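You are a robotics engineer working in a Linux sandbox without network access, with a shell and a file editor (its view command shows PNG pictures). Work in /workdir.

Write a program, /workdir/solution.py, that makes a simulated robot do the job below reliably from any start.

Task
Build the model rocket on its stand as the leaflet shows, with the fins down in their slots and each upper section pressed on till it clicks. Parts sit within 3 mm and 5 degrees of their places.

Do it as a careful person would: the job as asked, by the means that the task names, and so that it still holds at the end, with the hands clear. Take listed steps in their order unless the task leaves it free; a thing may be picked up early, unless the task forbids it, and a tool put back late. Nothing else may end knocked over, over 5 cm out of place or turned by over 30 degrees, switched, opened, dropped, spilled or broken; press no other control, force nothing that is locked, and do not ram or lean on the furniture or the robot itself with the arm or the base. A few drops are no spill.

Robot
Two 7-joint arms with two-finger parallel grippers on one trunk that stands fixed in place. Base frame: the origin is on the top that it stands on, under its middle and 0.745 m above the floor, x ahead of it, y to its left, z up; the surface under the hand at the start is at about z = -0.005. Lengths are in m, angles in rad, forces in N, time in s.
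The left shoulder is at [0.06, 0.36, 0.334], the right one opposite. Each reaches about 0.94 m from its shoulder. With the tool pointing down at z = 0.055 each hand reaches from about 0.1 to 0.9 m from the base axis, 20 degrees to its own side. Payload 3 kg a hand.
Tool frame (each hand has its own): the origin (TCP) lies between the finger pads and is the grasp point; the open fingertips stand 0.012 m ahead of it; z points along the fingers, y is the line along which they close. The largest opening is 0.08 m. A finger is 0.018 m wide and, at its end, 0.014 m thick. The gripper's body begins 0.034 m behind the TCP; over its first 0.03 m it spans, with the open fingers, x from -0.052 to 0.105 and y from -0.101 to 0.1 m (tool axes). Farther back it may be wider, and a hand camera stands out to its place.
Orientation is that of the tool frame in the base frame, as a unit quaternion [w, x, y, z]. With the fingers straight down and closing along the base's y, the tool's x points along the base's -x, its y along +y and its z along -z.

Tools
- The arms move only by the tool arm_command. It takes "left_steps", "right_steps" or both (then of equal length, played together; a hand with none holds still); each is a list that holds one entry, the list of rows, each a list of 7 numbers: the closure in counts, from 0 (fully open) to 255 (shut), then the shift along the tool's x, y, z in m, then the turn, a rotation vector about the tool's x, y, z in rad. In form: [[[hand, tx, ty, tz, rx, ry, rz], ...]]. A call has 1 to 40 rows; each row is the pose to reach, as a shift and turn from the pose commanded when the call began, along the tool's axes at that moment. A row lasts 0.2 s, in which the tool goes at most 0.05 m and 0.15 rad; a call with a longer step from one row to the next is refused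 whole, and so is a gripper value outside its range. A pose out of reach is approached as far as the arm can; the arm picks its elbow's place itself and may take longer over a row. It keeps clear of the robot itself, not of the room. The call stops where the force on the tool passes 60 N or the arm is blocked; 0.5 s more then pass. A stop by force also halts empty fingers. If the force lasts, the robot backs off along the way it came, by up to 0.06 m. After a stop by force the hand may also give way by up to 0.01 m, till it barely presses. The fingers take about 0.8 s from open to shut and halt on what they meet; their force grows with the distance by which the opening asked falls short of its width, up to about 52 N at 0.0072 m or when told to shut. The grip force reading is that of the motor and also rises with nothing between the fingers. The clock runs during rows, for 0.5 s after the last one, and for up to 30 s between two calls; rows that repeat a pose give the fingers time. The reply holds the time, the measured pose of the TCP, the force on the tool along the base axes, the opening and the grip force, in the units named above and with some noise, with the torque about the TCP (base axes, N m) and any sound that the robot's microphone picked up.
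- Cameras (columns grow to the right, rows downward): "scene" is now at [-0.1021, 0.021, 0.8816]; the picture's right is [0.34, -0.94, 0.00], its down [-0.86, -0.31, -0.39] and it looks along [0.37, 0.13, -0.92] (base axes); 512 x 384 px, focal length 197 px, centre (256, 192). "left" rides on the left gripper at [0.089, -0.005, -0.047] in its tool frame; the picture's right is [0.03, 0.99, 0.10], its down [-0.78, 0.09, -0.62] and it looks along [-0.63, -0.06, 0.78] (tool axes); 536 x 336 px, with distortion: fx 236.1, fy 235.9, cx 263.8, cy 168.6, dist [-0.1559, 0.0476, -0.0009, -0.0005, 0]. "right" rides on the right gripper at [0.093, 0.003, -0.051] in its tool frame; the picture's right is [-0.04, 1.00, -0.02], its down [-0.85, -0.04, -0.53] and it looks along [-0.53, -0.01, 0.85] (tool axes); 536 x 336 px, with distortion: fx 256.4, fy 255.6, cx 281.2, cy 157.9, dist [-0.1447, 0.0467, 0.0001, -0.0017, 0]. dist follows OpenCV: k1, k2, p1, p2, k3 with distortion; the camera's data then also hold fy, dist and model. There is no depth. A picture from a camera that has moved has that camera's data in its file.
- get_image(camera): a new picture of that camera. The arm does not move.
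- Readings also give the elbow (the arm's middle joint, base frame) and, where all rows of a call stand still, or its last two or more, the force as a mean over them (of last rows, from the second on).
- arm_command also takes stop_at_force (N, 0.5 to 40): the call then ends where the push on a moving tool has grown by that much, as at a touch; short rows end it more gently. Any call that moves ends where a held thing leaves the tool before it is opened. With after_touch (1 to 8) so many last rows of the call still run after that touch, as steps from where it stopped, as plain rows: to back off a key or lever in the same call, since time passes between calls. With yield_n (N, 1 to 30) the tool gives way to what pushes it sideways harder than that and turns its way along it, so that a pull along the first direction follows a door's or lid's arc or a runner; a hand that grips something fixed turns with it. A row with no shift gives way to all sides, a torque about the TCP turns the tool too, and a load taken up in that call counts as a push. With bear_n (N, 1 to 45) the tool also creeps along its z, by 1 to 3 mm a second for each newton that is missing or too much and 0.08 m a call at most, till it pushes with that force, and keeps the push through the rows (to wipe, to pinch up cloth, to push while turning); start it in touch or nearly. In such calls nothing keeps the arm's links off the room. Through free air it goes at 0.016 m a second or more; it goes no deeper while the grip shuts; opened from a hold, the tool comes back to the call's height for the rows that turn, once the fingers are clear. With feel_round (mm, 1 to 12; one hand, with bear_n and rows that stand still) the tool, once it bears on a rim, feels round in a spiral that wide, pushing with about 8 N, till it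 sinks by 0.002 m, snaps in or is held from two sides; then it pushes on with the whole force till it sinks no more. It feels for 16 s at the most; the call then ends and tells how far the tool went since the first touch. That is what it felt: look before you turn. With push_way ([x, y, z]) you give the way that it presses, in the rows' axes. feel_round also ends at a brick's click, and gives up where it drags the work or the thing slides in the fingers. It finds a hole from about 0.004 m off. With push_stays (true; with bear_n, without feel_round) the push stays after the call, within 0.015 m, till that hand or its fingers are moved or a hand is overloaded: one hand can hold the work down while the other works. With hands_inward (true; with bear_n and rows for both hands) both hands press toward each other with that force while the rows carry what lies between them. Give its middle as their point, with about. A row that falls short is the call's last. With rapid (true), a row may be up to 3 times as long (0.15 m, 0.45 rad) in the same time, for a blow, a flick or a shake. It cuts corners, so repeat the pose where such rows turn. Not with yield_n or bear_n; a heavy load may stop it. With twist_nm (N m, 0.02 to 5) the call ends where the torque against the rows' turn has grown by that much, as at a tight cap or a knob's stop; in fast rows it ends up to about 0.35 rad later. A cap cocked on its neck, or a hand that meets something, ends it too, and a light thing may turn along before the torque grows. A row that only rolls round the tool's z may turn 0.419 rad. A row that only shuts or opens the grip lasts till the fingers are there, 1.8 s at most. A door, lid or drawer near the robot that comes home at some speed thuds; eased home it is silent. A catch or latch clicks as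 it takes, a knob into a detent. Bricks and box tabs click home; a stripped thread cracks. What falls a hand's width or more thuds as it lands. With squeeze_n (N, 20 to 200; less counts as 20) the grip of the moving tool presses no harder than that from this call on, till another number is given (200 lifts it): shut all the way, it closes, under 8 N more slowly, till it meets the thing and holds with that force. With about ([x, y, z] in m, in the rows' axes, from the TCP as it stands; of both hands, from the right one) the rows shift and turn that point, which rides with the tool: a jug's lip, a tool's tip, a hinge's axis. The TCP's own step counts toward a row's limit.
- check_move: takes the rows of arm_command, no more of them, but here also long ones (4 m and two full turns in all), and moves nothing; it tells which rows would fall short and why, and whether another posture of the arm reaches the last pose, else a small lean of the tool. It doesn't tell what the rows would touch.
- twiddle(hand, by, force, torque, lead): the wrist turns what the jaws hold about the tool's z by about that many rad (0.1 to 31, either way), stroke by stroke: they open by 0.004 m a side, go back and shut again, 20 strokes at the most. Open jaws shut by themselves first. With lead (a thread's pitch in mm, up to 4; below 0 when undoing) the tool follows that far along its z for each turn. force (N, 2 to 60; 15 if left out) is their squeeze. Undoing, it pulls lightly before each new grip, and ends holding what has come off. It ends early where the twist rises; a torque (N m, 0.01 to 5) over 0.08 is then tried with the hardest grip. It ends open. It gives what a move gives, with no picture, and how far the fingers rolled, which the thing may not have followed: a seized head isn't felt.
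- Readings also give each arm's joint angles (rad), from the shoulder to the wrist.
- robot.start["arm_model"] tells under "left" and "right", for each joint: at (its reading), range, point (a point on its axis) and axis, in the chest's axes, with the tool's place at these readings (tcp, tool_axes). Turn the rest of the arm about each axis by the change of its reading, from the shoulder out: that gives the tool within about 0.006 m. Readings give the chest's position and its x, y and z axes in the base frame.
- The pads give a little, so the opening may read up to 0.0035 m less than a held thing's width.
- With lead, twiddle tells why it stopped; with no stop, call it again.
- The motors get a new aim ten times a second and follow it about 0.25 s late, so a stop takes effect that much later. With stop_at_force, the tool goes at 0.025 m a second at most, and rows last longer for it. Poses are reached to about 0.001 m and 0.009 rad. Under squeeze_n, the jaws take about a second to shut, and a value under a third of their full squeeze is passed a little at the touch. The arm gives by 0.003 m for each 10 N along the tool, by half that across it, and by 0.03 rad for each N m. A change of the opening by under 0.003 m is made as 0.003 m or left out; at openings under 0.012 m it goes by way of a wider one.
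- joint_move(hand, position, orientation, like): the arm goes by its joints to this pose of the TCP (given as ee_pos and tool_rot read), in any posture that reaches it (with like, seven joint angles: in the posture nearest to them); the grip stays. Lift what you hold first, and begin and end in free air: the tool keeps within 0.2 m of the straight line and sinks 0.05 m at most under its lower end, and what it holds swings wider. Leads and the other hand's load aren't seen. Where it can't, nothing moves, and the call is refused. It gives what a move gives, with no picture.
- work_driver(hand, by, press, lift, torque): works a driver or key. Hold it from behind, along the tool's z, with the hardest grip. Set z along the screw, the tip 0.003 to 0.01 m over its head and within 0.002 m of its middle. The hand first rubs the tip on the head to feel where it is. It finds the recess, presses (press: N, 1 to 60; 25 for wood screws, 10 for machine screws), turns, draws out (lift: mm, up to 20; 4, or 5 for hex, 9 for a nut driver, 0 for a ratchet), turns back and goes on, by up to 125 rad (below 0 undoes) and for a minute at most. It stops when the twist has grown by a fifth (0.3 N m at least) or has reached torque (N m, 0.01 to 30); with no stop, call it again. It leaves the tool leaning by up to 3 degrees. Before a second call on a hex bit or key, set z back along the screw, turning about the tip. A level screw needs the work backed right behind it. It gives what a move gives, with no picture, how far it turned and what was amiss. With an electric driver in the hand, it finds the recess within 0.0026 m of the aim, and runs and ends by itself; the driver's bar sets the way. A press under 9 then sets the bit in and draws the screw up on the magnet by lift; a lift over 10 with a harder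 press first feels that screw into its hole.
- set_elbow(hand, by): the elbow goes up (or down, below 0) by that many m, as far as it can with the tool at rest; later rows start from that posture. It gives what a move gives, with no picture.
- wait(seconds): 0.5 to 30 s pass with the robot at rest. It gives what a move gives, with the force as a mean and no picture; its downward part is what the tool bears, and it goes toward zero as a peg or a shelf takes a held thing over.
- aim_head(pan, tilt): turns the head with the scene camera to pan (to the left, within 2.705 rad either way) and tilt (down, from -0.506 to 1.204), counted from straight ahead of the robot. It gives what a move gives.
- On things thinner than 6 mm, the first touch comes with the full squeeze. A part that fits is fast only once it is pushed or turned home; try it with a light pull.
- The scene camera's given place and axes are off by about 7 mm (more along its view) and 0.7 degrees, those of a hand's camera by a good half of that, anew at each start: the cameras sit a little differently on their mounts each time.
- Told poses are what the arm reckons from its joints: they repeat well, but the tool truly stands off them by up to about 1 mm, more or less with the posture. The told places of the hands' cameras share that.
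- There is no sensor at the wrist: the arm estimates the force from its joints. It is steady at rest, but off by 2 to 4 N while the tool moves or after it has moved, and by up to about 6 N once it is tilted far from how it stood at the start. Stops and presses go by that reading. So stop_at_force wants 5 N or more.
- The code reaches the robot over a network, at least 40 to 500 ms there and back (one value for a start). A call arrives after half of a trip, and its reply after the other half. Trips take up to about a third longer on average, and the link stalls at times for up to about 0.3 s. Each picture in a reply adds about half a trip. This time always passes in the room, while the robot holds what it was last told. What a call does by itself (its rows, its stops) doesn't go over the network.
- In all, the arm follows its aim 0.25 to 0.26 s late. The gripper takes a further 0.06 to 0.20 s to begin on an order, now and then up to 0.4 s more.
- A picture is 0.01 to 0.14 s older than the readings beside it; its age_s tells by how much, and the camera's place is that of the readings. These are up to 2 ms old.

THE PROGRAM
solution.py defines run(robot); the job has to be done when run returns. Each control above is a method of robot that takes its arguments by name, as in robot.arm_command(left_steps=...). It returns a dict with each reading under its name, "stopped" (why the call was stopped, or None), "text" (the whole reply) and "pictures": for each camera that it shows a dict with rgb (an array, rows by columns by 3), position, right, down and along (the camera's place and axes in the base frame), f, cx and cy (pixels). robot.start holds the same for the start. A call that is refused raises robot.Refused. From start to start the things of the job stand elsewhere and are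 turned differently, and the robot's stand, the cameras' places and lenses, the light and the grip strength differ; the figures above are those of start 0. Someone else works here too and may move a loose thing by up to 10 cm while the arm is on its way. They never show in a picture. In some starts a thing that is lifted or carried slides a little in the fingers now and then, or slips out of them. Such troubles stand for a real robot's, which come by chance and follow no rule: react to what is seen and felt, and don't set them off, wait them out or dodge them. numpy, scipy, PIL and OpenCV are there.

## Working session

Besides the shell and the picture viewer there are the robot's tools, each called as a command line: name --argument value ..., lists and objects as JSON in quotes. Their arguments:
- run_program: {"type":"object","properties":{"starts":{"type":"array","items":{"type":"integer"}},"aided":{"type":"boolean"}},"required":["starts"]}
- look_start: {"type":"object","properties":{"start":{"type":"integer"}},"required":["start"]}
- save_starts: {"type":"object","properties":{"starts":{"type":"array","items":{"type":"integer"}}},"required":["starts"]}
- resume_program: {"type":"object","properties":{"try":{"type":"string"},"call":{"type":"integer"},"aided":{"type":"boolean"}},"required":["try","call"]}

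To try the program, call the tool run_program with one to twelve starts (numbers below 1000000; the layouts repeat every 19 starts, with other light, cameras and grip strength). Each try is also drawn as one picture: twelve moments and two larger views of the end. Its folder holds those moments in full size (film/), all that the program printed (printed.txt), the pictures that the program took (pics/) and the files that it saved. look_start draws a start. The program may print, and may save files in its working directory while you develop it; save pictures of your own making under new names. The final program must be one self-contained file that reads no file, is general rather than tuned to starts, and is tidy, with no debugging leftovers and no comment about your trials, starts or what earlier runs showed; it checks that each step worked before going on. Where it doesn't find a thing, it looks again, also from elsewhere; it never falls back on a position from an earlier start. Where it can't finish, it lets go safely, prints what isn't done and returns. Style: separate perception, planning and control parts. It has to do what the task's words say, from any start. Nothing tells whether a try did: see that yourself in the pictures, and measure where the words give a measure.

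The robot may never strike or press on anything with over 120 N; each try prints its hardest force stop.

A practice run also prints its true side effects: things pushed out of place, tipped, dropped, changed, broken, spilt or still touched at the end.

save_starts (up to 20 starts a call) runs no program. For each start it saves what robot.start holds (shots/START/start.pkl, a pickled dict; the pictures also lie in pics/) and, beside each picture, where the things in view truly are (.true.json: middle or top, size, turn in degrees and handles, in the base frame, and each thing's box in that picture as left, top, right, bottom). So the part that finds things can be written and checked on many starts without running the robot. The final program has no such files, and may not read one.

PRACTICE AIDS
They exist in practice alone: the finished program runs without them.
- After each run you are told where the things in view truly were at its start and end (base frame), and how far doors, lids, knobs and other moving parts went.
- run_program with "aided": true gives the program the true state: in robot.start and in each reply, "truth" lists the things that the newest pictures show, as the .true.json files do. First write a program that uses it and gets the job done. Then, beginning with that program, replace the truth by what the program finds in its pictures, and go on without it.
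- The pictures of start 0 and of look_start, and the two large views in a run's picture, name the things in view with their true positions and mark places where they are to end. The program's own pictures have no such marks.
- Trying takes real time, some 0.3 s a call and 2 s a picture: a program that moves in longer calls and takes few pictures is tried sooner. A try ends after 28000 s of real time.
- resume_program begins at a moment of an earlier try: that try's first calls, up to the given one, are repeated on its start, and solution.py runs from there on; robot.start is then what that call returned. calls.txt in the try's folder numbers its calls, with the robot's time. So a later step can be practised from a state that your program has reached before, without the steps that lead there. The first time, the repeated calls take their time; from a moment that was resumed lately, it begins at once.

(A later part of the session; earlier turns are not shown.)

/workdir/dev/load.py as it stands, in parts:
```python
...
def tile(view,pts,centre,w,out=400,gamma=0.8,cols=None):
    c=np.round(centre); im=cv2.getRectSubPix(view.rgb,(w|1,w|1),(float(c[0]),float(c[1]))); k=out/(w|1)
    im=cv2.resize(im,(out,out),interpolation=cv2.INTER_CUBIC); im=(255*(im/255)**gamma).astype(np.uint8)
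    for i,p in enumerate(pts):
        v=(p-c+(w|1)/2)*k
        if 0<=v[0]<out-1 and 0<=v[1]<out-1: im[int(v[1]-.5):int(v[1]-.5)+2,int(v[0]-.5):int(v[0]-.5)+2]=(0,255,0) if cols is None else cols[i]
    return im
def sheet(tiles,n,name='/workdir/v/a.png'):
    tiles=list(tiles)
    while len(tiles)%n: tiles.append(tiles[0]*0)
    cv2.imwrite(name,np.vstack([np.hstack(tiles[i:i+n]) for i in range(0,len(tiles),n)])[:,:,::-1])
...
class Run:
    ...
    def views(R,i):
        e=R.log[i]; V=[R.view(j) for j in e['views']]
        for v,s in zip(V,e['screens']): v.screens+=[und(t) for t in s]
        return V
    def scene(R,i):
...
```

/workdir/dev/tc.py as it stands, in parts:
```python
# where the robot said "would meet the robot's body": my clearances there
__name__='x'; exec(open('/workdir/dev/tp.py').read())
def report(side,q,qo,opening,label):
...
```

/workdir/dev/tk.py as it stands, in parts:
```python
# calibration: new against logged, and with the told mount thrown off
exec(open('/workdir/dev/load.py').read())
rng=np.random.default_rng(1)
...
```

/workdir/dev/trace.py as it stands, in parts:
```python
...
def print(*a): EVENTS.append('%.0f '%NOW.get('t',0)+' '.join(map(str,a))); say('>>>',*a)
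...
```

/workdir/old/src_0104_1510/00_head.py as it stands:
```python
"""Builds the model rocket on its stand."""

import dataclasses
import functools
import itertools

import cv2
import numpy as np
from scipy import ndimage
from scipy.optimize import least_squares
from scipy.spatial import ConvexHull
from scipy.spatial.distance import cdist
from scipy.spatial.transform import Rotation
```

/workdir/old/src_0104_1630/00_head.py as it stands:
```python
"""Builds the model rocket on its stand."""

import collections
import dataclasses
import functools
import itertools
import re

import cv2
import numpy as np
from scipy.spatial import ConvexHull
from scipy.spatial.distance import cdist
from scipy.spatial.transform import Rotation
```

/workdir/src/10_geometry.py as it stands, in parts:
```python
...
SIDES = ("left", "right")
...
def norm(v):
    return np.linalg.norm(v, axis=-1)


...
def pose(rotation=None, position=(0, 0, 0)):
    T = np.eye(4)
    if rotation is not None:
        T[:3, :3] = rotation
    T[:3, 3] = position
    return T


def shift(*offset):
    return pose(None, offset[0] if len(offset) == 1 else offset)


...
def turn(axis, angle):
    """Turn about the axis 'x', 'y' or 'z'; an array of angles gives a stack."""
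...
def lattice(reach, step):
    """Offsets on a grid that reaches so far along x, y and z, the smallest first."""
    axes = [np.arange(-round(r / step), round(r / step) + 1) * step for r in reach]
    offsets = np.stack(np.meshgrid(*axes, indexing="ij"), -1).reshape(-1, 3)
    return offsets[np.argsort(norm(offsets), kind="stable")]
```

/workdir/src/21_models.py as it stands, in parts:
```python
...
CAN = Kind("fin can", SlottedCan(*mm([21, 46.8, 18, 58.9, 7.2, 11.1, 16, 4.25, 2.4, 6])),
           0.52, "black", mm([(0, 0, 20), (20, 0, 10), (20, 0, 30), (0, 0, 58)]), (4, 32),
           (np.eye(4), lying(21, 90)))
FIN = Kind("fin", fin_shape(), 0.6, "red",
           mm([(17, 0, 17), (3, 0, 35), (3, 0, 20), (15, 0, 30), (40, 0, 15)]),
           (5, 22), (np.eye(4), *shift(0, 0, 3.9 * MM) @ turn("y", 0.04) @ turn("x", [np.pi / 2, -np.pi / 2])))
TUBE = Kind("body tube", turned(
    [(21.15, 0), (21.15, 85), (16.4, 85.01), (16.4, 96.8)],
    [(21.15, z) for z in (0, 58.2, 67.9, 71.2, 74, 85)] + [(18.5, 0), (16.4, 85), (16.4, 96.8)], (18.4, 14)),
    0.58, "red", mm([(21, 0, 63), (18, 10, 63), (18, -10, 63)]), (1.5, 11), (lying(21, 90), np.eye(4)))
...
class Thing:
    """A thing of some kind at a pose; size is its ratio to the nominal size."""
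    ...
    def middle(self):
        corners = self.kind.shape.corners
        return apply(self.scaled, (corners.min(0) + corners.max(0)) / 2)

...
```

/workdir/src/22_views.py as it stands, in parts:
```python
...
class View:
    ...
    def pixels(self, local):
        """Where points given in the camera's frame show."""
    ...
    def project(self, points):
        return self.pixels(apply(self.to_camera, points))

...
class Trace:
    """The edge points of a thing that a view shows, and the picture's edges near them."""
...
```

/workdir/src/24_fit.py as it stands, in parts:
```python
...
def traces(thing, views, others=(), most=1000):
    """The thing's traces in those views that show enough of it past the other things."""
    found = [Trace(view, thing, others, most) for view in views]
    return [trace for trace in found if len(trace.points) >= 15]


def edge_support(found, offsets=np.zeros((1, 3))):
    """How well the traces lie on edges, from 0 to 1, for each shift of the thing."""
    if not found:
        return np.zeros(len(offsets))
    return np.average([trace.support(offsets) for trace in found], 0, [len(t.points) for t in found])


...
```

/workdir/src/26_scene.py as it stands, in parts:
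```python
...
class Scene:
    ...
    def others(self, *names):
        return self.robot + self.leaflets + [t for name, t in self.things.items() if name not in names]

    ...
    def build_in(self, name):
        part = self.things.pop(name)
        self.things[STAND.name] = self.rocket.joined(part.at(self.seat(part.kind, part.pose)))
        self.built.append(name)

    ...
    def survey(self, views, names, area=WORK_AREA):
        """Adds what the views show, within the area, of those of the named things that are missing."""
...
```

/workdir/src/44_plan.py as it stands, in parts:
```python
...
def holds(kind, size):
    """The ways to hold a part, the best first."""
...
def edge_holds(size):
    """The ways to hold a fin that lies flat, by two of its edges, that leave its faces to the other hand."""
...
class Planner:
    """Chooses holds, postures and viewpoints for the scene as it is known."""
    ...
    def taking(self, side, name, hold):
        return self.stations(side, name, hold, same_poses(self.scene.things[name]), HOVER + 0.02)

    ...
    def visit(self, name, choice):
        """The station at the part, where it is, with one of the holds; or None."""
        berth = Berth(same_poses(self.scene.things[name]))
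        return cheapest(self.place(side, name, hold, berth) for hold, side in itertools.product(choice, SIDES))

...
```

View /workdir/v/a.png

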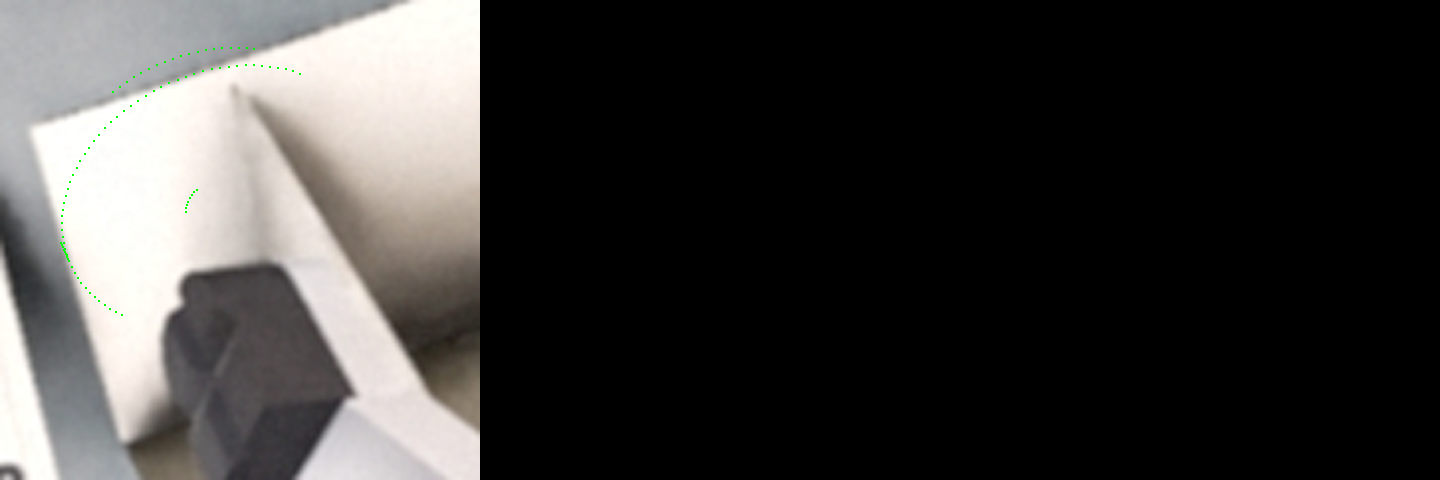

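```bash
cd /workdir && export OMP_NUM_THREADS=1 OPENBLAS_NUM_THREADS=1 && sed -n 60,160p src/20_shapes.py; python - <<'EOF'
__name__='x'; exec(open('/workdir/dev/tb.py').read())
R=Run('019_start22'); T=[]
for i in (8,10,11):
    e=R.log[i]; S=R.scene(i); V=R.views(i); SEEN.clear(); S.survey(V,e['names'],*e['area']); c=np.array([.351,.123,.013])
    L=sorted([(m,t) for m,t in SEEN if norm(t.middle-c)<.03],key=lambda p:-p[0]); print(i,[(round(m,2),t.middle.round(3),t.pose[:3,2].round(2)) for m,t in L[:3]],[t for v in V for t in v.truth if t['name']=='fin can'][:1])
    for v in V: T.append(tile(v,Trace(v,L[0][1]).pixels[::3] if L else [],v.project(c),90,400))
sheet(T,3)
EOF
```

```text
    def __init__(self, side, rings, bore=(0.0, 0.0), spacing=1.5 * MM):
        self.side, self.bore = np.array(side, float), bore
        self.radius, self.height = self.side.max(0)
        round_about = np.arange(24) * np.pi / 12
        hoops = [self.ring(r, z, round_about)[0] for r, z in side]
        self.corners, self.prisms = np.vstack(hoops), list(zip(hoops, hoops[1:]))
        parts = [self.ring(r, z, np.linspace(0, 2 * np.pi, min(120, int(2 * np.pi * r / spacing)), False))
                 for r, z in rings]
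        self.points, self.ways = (np.vstack(column) for column in zip(*parts))
        flank = [((r, 0, z), (r2, 0, z2)) for (r, z), (r2, z2) in zip(side, side[1:]) if z2 - z > 0.5 * MM]
        self.flank = along_lines(flank, spacing)

    @staticmethod
    def ring(radius, height, angles):
        c, s = np.cos(angles), np.sin(angles)
        return np.c_[radius * c, radius * s, np.full(len(c), height)], np.c_[-s, c, 0 * c]

    def edges(self, eye):
        (r, _, z), (dr, _, dz) = self.flank[0].T, self.flank[1].T
        cosine = (r + dr / dz * (eye[2] - z)) / max(norm(eye[:2]), 1e-9)
        points, ways, valid = [self.points], [self.ways], [np.ones(len(self.points), bool)]
        for sign in (1, -1):
            angle = bearing(eye) + sign * np.arccos(np.clip(cosine, -1, 1))
            points.append(np.c_[r * np.cos(angle), r * np.sin(angle), z])
            ways.append(np.c_[dr * np.cos(angle), dr * np.sin(angle), dz])
            valid.append(abs(cosine) < 0.95)
        return np.vstack(points), np.vstack(ways), np.concatenate(valid)

    def radius_at(self, z):
        return np.interp(z, self.side[:, 1], self.side[:, 0])

    def contains(self, points, grown):
        r, z = norm(points[..., :2]), points[..., 2]
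        inside = (z > -grown) & (z < self.height + grown) & (r < self.radius_at(z - grown) + grown)
        return inside & ((r > self.bore[0] - grown) | (z > self.bore[1] - grown))

    def hides(self, points, eye, grown):
        rays = unit(eye - points)
        offset = points - UP * self.height / 2
        nearest = -np.sum(offset * rays, 1)
        size = np.hypot(self.radius, self.height / 2) + abs(grown)
        half = np.sqrt(np.maximum(size ** 2 - norm(offset) ** 2 + nearest ** 2, 0))
        first, last = np.maximum(nearest - half, 0), np.minimum(nearest + half, norm(eye - points))
        near = last > first
        steps = first[near, None] + (last - first)[near, None] * np.linspace(0.02, 1, 50) ** 1.4
        hidden = np.zeros(len(points), bool)
        hidden[near] = self.contains(points[near, None] + rays[near, None] * steps[..., None], grown).any(1)
        return hidden


class SlottedCan(Turned):
    """The fin can: three T-slots run down from its top, the first along its x axis."""

    def __init__(self, radius, shoulder, spigot, height, bore, back, lip, pocket, neck, floor):
        side = [(radius, 0), (radius, shoulder), (spigot, shoulder + 1e-6), (spigot, height)]
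        super().__init__(side, side + [(bore, height)], (bore, 1.0), 1.2 * MM)
        self.back, self.lip, self.pocket, self.neck, self.floor = back, lip, pocket, neck, floor
        whole = ~self.in_slot(self.points, -0.7 * MM)
        mouth, rim = np.sqrt(spigot ** 2 - neck ** 2), np.sqrt(radius ** 2 - neck ** 2)
        top = [(mouth, neck), (lip, neck), (lip, pocket), (back, pocket)]
        top = [(x, y, height) for x, y in top + [(x, -y) for x, y in top[::-1]]]
        down = [line for y in (neck, -neck) for line in (
            ((mouth, y, height), (mouth, y, shoulder)), ((mouth, y, shoulder), (rim, y, shoulder)),
            ((rim, y, shoulder), (rim, y, floor)))]
        points, ways = (np.vstack(column) for column in zip(
            along_lines(list(zip(top, top[1:])), 0.9 * MM), along_lines(down, 2 * MM)))
        thirds = turn("z", np.arange(3) * THIRD)
        self.points = np.vstack([self.points[whole]] + [apply(T, points) for T in thirds])
        self.ways = np.vstack([self.ways[whole]] + [apply(T, ways) for T in thirds])

    def in_slot(self, points, grown):
        angle = wrap(np.arctan2(points[..., 1], points[..., 0]), THIRD)
        r = norm(points[..., :2])
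        x, y = r * np.cos(angle), abs(r * np.sin(angle))
        width = np.where(x < self.lip - grown, self.pocket, self.neck) - grown
        return (x > self.back + grown) & (y < width) & (points[..., 2] > self.floor)

    def contains(self, points, grown):
        inside = super().contains(points, grown)
        inside[inside] = ~self.in_slot(points[inside], grown)
        return inside


class Assembly:
    """A shape made of several things."""

    def __init__(self, members):
        self.members = members
        self.corners = np.vstack([member.corners for member in members])

    def edges(self, eye):
        found = []
        for member in self.members:
            points, ways, valid = member.kind.shape.edges(member.local(eye))
            found.append((apply(member.pose, points), ways @ member.pose[:3, :3].T, valid))
        return [np.concatenate(column) for column in zip(*found)]

    def hides(self, points, eye, grown):
        return np.any([m.kind.shape.hides(m.local(points), m.local(eye), grown) for m in self.members], 0)


8 [(np.float64(0.61), array([0.35 , 0.141, 0.015]), array([ 1.  ,  0.01, -0.  ])), (np.float64(0.61), array([0.35 , 0.134, 0.012]), array([ 0.99,  0.17, -0.  ])), (np.float64(0.49), array([0.35 , 0.14 , 0.014]), array([-1.  , -0.08,  0.  ]))] [{'name': 'fin can', 'centre': [0.351, 0.123, 0.013], 'size': [0.044, 0.044, 0.062], 'yaw': -85.0, 'tilt': 90, 'foot_top_z': [-0.015, 0.041]}]
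10 [(np.float64(0.6), array([0.351, 0.123, 0.013]), array([1.  , 0.08, 0.  ])), (np.float64(0.6), array([0.351, 0.123, 0.013]), array([1.  , 0.08, 0.  ])), (np.float64(0.6), array([0.351, 0.123, 0.013]), array([1.  , 0.08, 0.  ]))] [{'name': 'fin can', 'centre': [0.351, 0.123, 0.013], 'size': [0.044, 0.044, 0.062], 'yaw': -85.0, 'tilt': 90, 'foot_top_z': [-0.015, 0.041]}]
11 [(np.float64(0.67), array([0.352, 0.125, 0.013]), array([ 1.  , -0.06, -0.  ])), (np.float64(0.63), array([0.352, 0.124, 0.013]), array([ 1.  , -0.04, -0.  ])), (np.float64(0.49), array([0.351, 0.123, 0.013]), array([1.  , 0.08, 0.  ]))] [{'name': 'fin can', 'centre': [0.351, 0.123, 0.013], 'size': [0.044, 0.044, 0.062], 'yaw': -85.0, 'tilt': 90, 'foot_top_z': [-0.015, 0.041]}]
```

View /workdir/v/a.png

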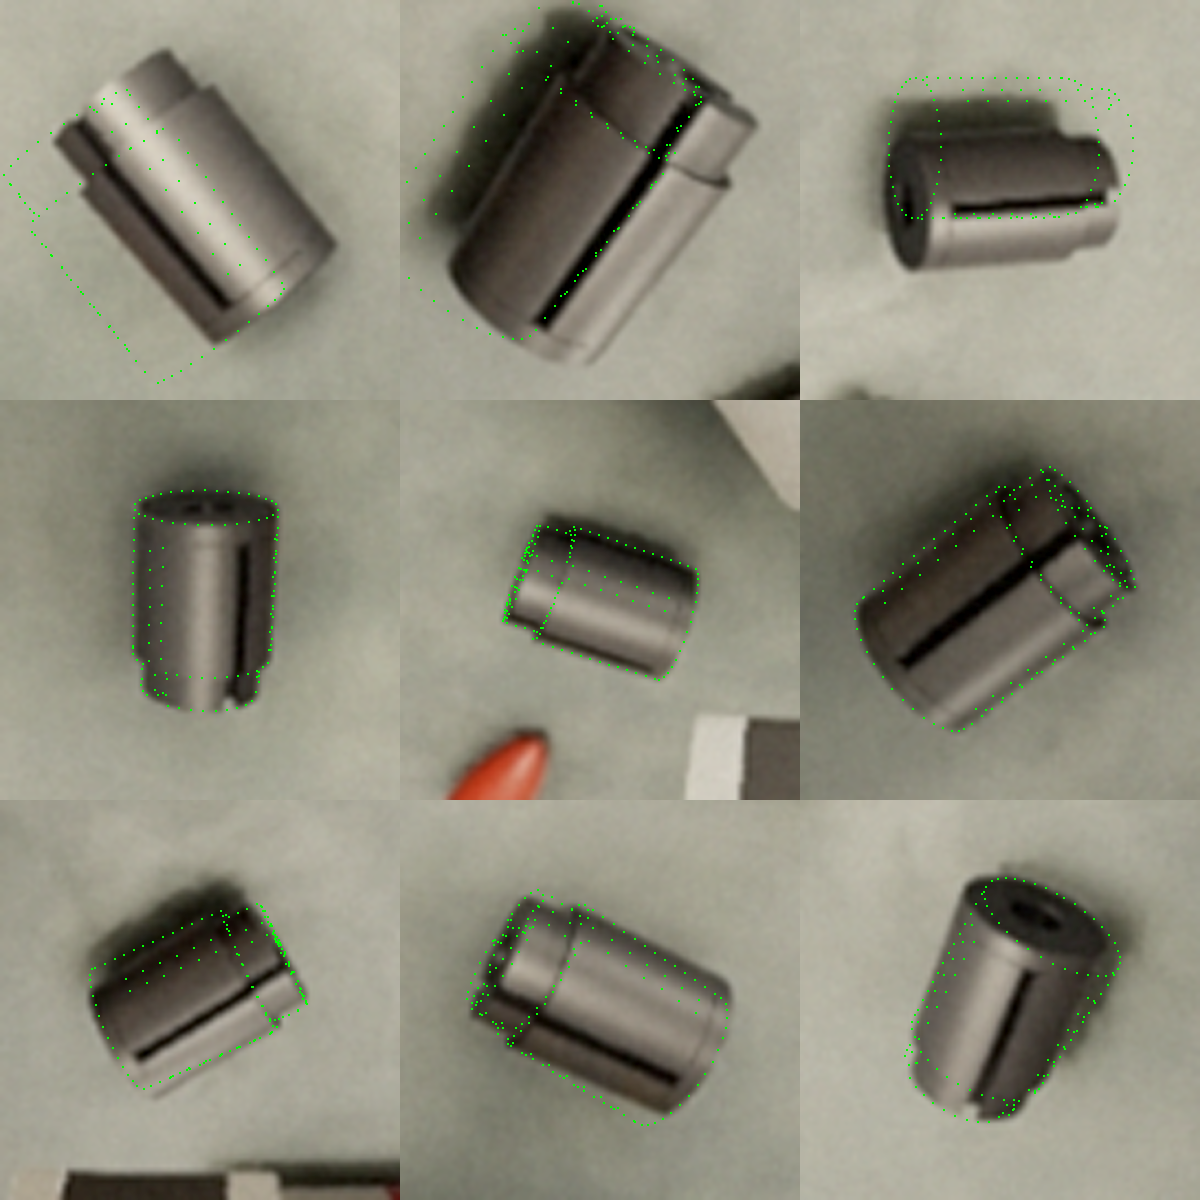

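```bash
cd /workdir && for r in runs/01[6789]_*; do f=$r/say.txt; [ -f $f ] || f=$r/printed.txt; n=$(grep -c "slipped" $f); d=$(grep -c DROP $f); s=$(grep -c "SLID" $f); echo "$r slipped $n forced $d slid $s moved $(grep -c 'not where' $f)"; done; grep -B6 "slipped" runs/019_start23/say.txt | head -8 | cut -c1-250; grep -B6 "slipped" runs/018_start1/say.txt | head -8| cut -c1-250;  grep -B5 "slipped" runs/018_start11/say.txt | head -20| cut -c1-250
```

```text
runs/016_start0 slipped 0 forced 0 slid 1 moved 0
runs/016_start3 slipped 0 forced 0 slid 0 moved 2
runs/017_start1 slipped 4 forced 0 slid 10 moved 21
runs/017_start2 slipped 0 forced 0 slid 6 moved 5
runs/017_start4 slipped 0 forced 0 slid 0 moved 0
runs/017_start5 slipped 0 forced 0 slid 0 moved 0
runs/017_start6 slipped 2 forced 0 slid 8 moved 3
runs/017_start7 slipped 0 forced 0 slid 0 moved 0
runs/017_start8 slipped 0 forced 0 slid 1 moved 4
runs/017_start9 slipped 0 forced 0 slid 2 moved 9
runs/018_start1 slipped 2 forced 0 slid 0 moved 2
runs/018_start11 slipped 0 forced 0 slid 2 moved 0
runs/018_start13 slipped 0 forced 0 slid 0 moved 0
runs/018_start6 slipped 0 forced 0 slid 2 moved 0
runs/019_start21 slipped 4 forced 4 slid 0 moved 1
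runs/019_start22 slipped 1 forced 1 slid 0 moved 1
runs/019_start23 slipped 6 forced 5 slid 1 moved 0
runs/019_start24 slipped 0 forced 0 slid 0 moved 0
  80.4 gauge [-0.007  1.025] -> -0.0064 1.0147 [ 0.177 -0.059  0.03 ]
  80.4 === STEP call 50 fin can
  80.4 --- reach call 50 fin can right lean -20 hold 0.6 cost 1.4 
  88.4 track 3 fin can True [-0.2, 0.6, 0.4] [-0.0, 0.0, 0.4] clar 1.15 pts [510]
  92.5 track 4 fin can True [-0.0, -0.0, 0.1] [-0.0, -0.0, -0.1] clar 1.14 pts [509, 481]
 100.2    reply 62 ['stopped in row 3 (right hand): the held thing left the tool; the commanded pose is now the measured one']
 101.4 >>> Trying again: fin can has slipped out of the fingers.
--grep: runs/018_start1/say.txt: No such file or directory
grep: runs/018_start11/say.txt: No such file or directory
```

```bash
cd /workdir && for r in 018_start1 017_start1 017_start6; do echo $r; grep -B3 "slipped" runs/$r/printed.txt | head -24| cut -c1-200; done; sed -n 9,16p runs/019_start23/say.txt | cut -c1-200; sed -n 60,64p runs/019_start23/calls.txt | cut -c1-200
```

```text
018_start1
 181.3 track 16 fin 2 True [-0.0, 0.0, 1.1] [0.0, 0.0, -0.0] clar 1.43 pts [120, 145]
 188.4 in_hand 17 fin  [0.1, -0.2, 0.3] [0.0, -0.0, -0.1] clar 1.32 w 0.0031
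 195.6    reply 161 ['heard: thud, thud', 'stopped (left hand): the held thing left the tool; the commanded pose is now the measured one']
 196.7 >>> Trying again: fin 2 has slipped out of the fingers.
--
t 374 cpu 47 calls 294 pics 44 pecks [0, 1, 1] mem 380
91 Trying again: fin can is not where it was.
196 ['heard: thud, thud']
197 Trying again: fin 2 has slipped out of the fingers.
017_start1
 955.8 in_hand 138 fin  [-0.3, 0.1, -0.1] [-0.0, -0.0, -0.0] clar 1.31 w 0.0034
 955.8 track 139 stand True [0.0, 0.1, -0.0] [-0.0, -0.0, -0.0] like 1.01
 959.4    reply 624 ['heard: thud', 'stopped (left hand): the held thing left the tool; the commanded pose is now the measured one']
 960.7 >>> Looking again: fin 3 has slipped out of the fingers.
--
1109.2    why it found no way there; nothing moved
1109.2    REFUSED hop left [-0.037  0.035  1.22  -2.752 -0.208  2.03   0.594] [-0.453  0.482  1.539 -2.756 -0.636  1.808 -0.134]
1114.9    reply 722 ['heard: thud', 'stopped (left hand): the held thing left the tool; the commanded pose is now the measured one']
1116.2 >>> Looking again: fin 1 has slipped out of the fingers.
--
918 slid fin [-0.3, 1.1, 90.7]
933 Looking again: fin can is not where it was.
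959 ['heard: thud']
961 Looking again: fin 3 has slipped out of the fingers.
--
1109 refused
1109 refused
1115 ['heard: thud']
1116 Looking again: fin 1 has slipped out of the fingers.
017_start6
 611.5 track 70 body tube False [0.0, 0.0, 0.0] [0.0, 0.0, 0.0] like 0.15
 613.8 >>> Looking again: body tube is not where it was.
 615.8    reply 314 ['heard: thud, thud', 'stopped (right hand): the held thing left the tool; the commanded pose is now the measured one']
 617.2 >>> Looking again: payload bay has slipped out of the fingers.
--
 891.4 in_hand 101 payload bay  [-0.1, -0.0, 0.0] [0.0, -0.0, 0.0] clar 1.47 w 0.0395
 891.4 survey 102 3 {} missing ['stand', 'payload bay']
 894.7    reply 459 ['heard: thud', 'stopped (right hand): the held thing left the tool; the commanded pose is now the measured one']
 896.0 >>> Looking again: payload bay has slipped out of the fingers.
 101.4 >>> Trying again: fin can has slipped out of the fingers.
 101.4 === STEP call 63 fin can
 114.3 survey 5 3 {'fin can': [0.324, 0.237, 0.022]} missing []
 114.3 --- reach call 72 fin can right lean -20 hold 0.6 cost 1.4 
 124.9 track 6 fin can True [-0.7, 0.3, 0.5] [-0.0, -0.0, -0.1] clar 1.16 pts [509]
 129.0 track 7 fin can True [0.1, -0.2, 0.3] [-0.0, 0.0, -0.1] clar 1.14 pts [509, 484]
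 137.9 in_hand 8 fin can  [-0.0, 0.0, -0.5] [-0.1, 0.1, -0.0] clar 1.28 w 0.0425
 141.5    DROP fin can [0.2   0.139 0.086]
60 97.5 s arm_command
61 98.8 s arm_command
62 100.2 s arm_command
63 101.4 s wait
64 103.2 s joint_move
```

```bash
cd /workdir && export OMP_NUM_THREADS=1 OPENBLAS_NUM_THREADS=1 && tail -4 runs/019_start23/say.txt | cut -c1-200; tail -4 runs/019_start21/say.txt | cut -c1-200; grep -n "survey\|hand_over\|why\|in_hand.*fin\|peck" runs/019_start21/say.txt | cut -c1-190 | sed -n 4,40p
```

```text
 703.0 === STEP call 453 body tube
 715.2 survey 77 3 {} missing ['body tube']
 764.3 survey 78 8 {'body tube': [0.175, -0.295, 0.016]} missing []
 764.3 >>> Not done: body tube, payload bay, nose cone not fitted, as no hand can bring body tube to its place.
 686.1 track 65 stand True [0.6, -0.0, 0.1] [-0.1, -0.1, 0.6] clar 1.08 pts [404]
 686.1 on_rocket 66 fin 2 ('h -0.2 like 0.69', [-0.3, 0.1])
 686.1 === STEP call 490 fin
 686.1 >>> Not done: fin 3, body tube, payload bay, nose cone not fitted, as no hand can bring fin 3 to its place.
16: 146.9 in_hand 9 fin can  [0.1, -0.1, 0.2] [0.0, -0.2, 0.0] clar 1.41 w 0.0395
17: 153.6 in_hand 10 fin can  [-0.1, -0.1, 0.3] [-0.0, -0.3, -0.1] clar 1.12 w 0.0391
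18: 159.8 in_hand 11 fin can  [-0.1, -0.1, 0.3] [0.0, -0.3, -0.0] clar 1.12 w 0.0391
20: 163.3 in_hand 13 fin can  [0.1, 0.0, 0.3] [-0.1, -0.2, -0.1] clar 1.05 w 0.0391
34: 205.4 in_hand 19 fin  [0.5, -0.0, 0.1] [-0.0, 0.3, -0.0] clar 1.41 w 0.003
39: 230.9 survey 20 3 {} missing ['fin 1']
40: 284.6 survey 21 8 {'fin 1': [0.332, -0.853, 0.002]} missing []
44: 308.9 in_hand 24 fin  [0.3, -0.1, 0.1] [0.0, 0.2, -0.0] clar 1.36 w 0.003
49: 330.3 survey 25 3 {'fin 2': [0.283, -0.095, 0.001]} missing []
53: 350.6 in_hand 28 fin  [0.5, -0.0, 0.3] [-0.0, 0.1, -0.0] clar 1.39 w 0.003
58: 372.4 survey 29 3 {'fin 3': [0.295, 0.156, 0.002]} missing []
63: 397.3 survey 31 3 {} missing ['fin 1']
64: 445.4 survey 32 8 {'fin 1': [0.348, 0.181, 0.002]} missing []
68: 474.0 in_hand 35 fin  [0.4, 0.1, 0.4] [-0.1, 0.0, 0.1] clar 1.45 w 0.0372
69: 474.0 --- hand_over call 342
70: 485.5 in_hand 36 fin  [0.5, 0.0, 0.4] [-0.1, 0.0, 0.1] clar 1.46 w 0.0372
71: 503.3 in_hand 37 fin  [0.6, -0.1, 0.7] [0.0, 0.1, -0.0] clar 1.19 w 0.003
72: 523.7 in_hand 38 fin  [0.7, 0.0, 0.7] [-0.0, 0.0, 0.0] clar 1.52 w 0.003
73: 527.0 in_hand 39 fin  [0.7, -0.0, 0.7] [0.0, -0.0, 0.0] clar 1.50 w 0.003
75: 529.9 in_hand 41 fin  [0.6, -0.0, 0.7] [-0.0, -0.1, 0.0] clar 1.38 w 0.003
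77: 538.2 in_hand 43 fin  [0.5, -0.1, 0.6] [0.1, -0.1, 0.1] clar 1.39 w 0.003
79: 538.2   peck [0.2, -0.1, -1.0] seen [0.5, -0.3, -1.3] miss [0.3, 0.2, 0.0]
90: 593.9 in_hand 49 fin  [-0.4, 0.1, 0.4] [-0.1, 0.4, 0.0] clar 1.33 w 0.0471
91: 593.9 --- hand_over call 423
92: 593.9    why it found no way there; nothing moved
94: 603.2 in_hand 50 fin  [0.0, 0.2, 0.3] [0.0, -0.2, 0.0] clar 1.39 w 0.0471
95: 620.3 in_hand 51 fin  [-0.2, -0.3, -1.0] [0.3, 0.2, 0.0] clar 1.17 w 0.003
96: 631.3 in_hand 52 fin  [-0.4, -0.2, -0.8] [0.3, 0.1, 0.1] clar 1.50 w 0.003
97: 634.6 in_hand 53 fin  [-0.5, -0.2, -0.8] [0.3, 0.0, 0.1] clar 1.49 w 0.003
99: 637.7 in_hand 55 fin  [-0.5, -0.1, -0.8] [0.3, 0.1, 0.1] clar 1.39 w 0.003
101: 644.1 in_hand 57 fin  [-0.4, -0.1, -0.8] [0.3, 0.1, 0.1] clar 1.41 w 0.003
103: 644.1   peck [0.6, 0.5, -1.6] seen [0.8, 0.4, -1.6] miss [-1.3, 0.2, 0.0]
104: 651.2 in_hand 59 fin  [-0.3, -0.1, -0.8] [0.2, 0.2, 0.1] clar 1.39 w 0.003
106: 651.2   peck [-0.2, -0.0, -1.2] seen [-0.1, 0.3, -1.1] miss [-0.4, -0.4, 0.0]
107: 657.9 in_hand 61 fin  [-0.2, -0.1, -0.8] [0.2, 0.2, 0.1] clar 1.39 w 0.003
109: 657.9   peck [0.1, -0.1, -0.8] seen [0.2, -0.1, -0.8] miss [-0.1, -0.2, 0.0]
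110: 664.5 in_hand 63 fin  [-0.4, -0.1, -0.8] [0.3, 0.1, 0.1] clar 1.41 w 0.003
```

View /workdir/runs/019_start21/film.png

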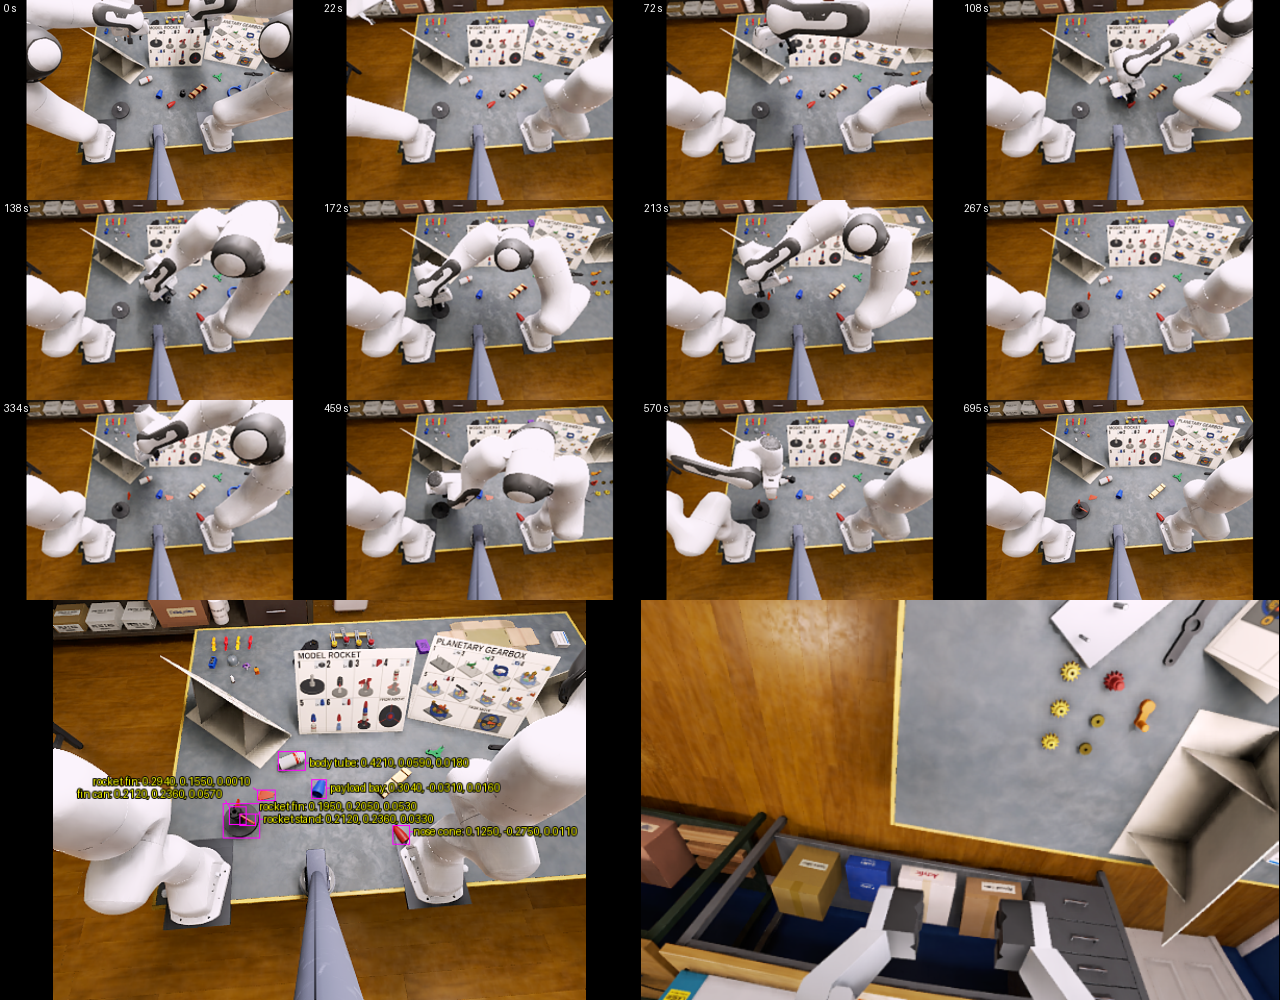

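```bash
cd /workdir && export OMP_NUM_THREADS=1 OPENBLAS_NUM_THREADS=1 && python - <<'EOF'
__name__='x'; exec(open('/workdir/dev/tp.py').read()); exec(open('/workdir/dev/tb.py').read().split('\n',2)[2])
R=Run('019_start21'); S=R.scene(66); S.build_in('fin 2'); P=Planner(S,KINS)
print([c.middle.round(3) for c in S.clutter], {n:t.middle.round(3) for n,t in S.things.items()})
print(P.visit('fin 3',edge_holds(S.size)))
S.clutter=[]; print(P.visit('fin 3',edge_holds(S.size)) is not None)
T=[]
for i in (20,31):
    e=R.log[i]; S=R.scene(i); V=R.views(i); SEEN.clear(); S.survey(V,e['names'],*e['area']); c=np.array([0.348, 0.181, 0.002])
    L=sorted([(m,t) for m,t in SEEN if norm(t.middle-c)<.03],key=lambda p:-p[0]); print(i,e['area'],[(round(m,2),t.middle.round(3),t.pose[:3,2].round(2)) for m,t in L[:3]])
    if i==20:
      for v in V: T.append(tile(v,Trace(v,L[0][1]).pixels[::3] if L else [],v.project(c),90,400))
sheet(T,3)
R=Run('019_start23'); e=R.log[78]; S=R.scene(78); S.survey(R.views(78),e['names'],*e['area']); P=Planner(S,KINS); t=S.things['body tube']; print(t.pose,[c.middle.round(3) for c in S.clutter])
for h in holds(TUBE,S.size):
    for side in SIDES:
        c=P.taking(side,'body tube',h)[0].min()
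        if np.isfinite(c): print(side,round(h.cost,1),round(np.degrees(np.arctan2(-h.pose[0,2],-h.pose[2,2]))),round(c,1),end=' | ')
EOF
```

```text
[array([0.601, 0.576, 0.014]), array([0.592, 0.57 , 0.014]), array([0.586, 0.564, 0.014]), array([0.549, 0.563, 0.014]), array([-0.059, -0.198,  0.014]), array([ 0.416, -0.471,  0.014]), array([ 0.27 , -0.55 ,  0.014]), array([ 0.266, -0.555,  0.014]), array([ 0.415, -0.755,  0.014]), array([ 0.41 , -0.793,  0.014]), array([ 0.25 , -0.846,  0.014]), array([ 0.409, -0.882,  0.014])] {'fin holder': array([ 0.308, -0.291,  0.006]), 'stand': array([0.214, 0.236, 0.043]), 'body tube': array([0.421, 0.06 , 0.019]), 'nose cone': array([ 0.226, -0.105,  0.012]), 'payload bay': array([ 0.304, -0.03 ,  0.017]), 'fin 3': array([0.295, 0.156, 0.002])}
None
False
20 (array([[ 0.054, -0.028],
       [ 0.454,  0.372]]),) []
31 (array([[ 0.132, -1.053],
       [ 0.532, -0.653]]),) []
[[-0.     0.598  0.801  0.136]
 [ 0.     0.801 -0.598 -0.266]
 [-1.     0.    -0.     0.016]
 [ 0.     0.     0.     1.   ]] [array([0.676, 0.653, 0.008]), array([-0.077,  0.207,  0.008]), array([-0.069,  0.161,  0.008]), array([ 0.353, -0.421,  0.008]), array([ 0.01 , -0.537,  0.008]), array([ 0.469, -0.591,  0.008]), array([ 0.494, -0.663,  0.008]), array([ 0.022, -0.672,  0.008]), array([ 0.43 , -0.741,  0.008]), array([ 0.352, -0.747,  0.008]), array([ 0.517, -0.756,  0.008]), array([ 0.442, -0.81 ,  0.008]), array([ 0.366, -0.811,  0.008]), array([ 0.451, -0.867,  0.008]), array([ 0.379, -0.879,  0.008])]
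```

View /workdir/v/a.png

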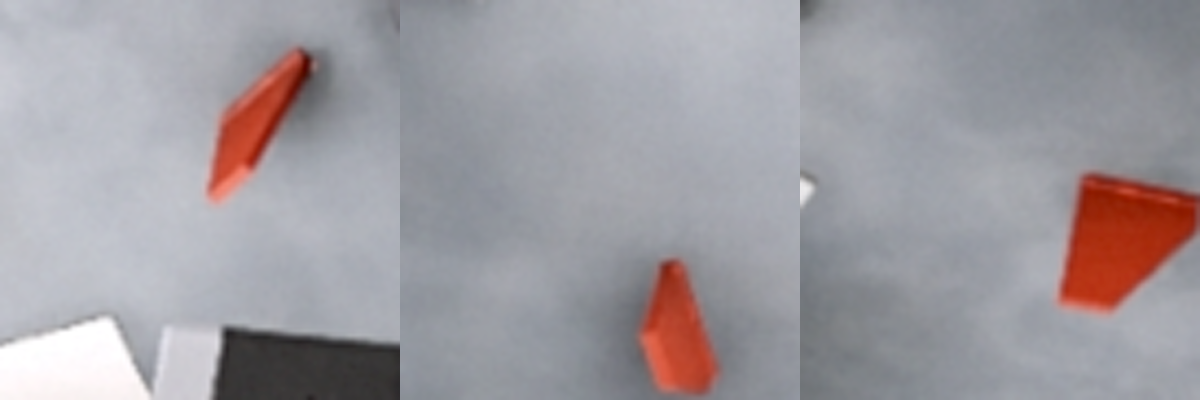

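```bash
cd /workdir && export OMP_NUM_THREADS=1 OPENBLAS_NUM_THREADS=1 && cat src/00_head.py; grep -A3 "^def " src/10_geometry.py | grep -v "^--" | grep "def \|\"\"\"" | cut -c1-150; python - <<'EOF'
exec(open('/workdir/dev/load.py').read())
R=Run('019_start22'); S=R.scene(10); V=R.views(10); o=S.others()
for k in (CAN,TUBE,FIN):
    t=Thing(k,shift(.351,.123,.013)@turn('y',1.5),1.0)
    t0=time.time()
    for _ in range(20): F=traces(t,V,o,200)
    t1=time.time()
    for _ in range(20): F2=traces(t,V,(),100)
    t2=time.time(); L=lattice([.015]*3,.003)
    for _ in range(20): edge_support(F,L)
    print(k.name,(t1-t0)*50,(t2-t1)*50,(time.time()-t2)*50,[len(f.points) for f in F],[len(f.points) for f in F2])
EOF
```

```text
"""Builds the model rocket on its stand."""

import collections
import copy
import dataclasses
import functools
import itertools
import re

import cv2
import numpy as np
from scipy.spatial import ConvexHull
from scipy.spatial.distance import cdist
from scipy.spatial.transform import Rotation

def other(side):
def unit(v):
def norm(v):
def wrap(angle, period=2 * np.pi):
def pose(rotation=None, position=(0, 0, 0)):
def shift(*offset):
def raised(T, height):
def resized(T, size):
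def turn(axis, angle):
    """Turn about the axis 'x', 'y' or 'z'; an array of angles gives a stack."""
def inv(T):
def apply(T, points):
def from_step(step):
    """Pose of a shift (first three numbers) and a rotation vector (last three)."""
def to_step(T):
def between(A, B, step, angle):
    """Poses on the straight way from A to B, at most that far apart; B is the last."""
def frame(z, x_hint, position=(0, 0, 0)):
    """Pose with that z axis whose x axis lies nearest to the hint."""
def aligned(T, like):
    """The pose T, turned about its own z axis to match the other one best."""
def heading(angle):
def bearing(v):
def angle_between(a, b):
def lattice(reach, step):
    """Offsets on a grid that reaches so far along x, y and z, the smallest first."""
fin can 4.580295085906982 2.495861053466797 34.17402505874634 [100, 130, 140] [50, 67, 71]
body tube 4.142391681671143 2.3419618606567383 25.979268550872803 [103, 86, 92] [57, 50, 52]
fin 1.732170581817627 0.9382486343383789 30.601191520690918 [125, 110, 105] [64, 56, 54]
```

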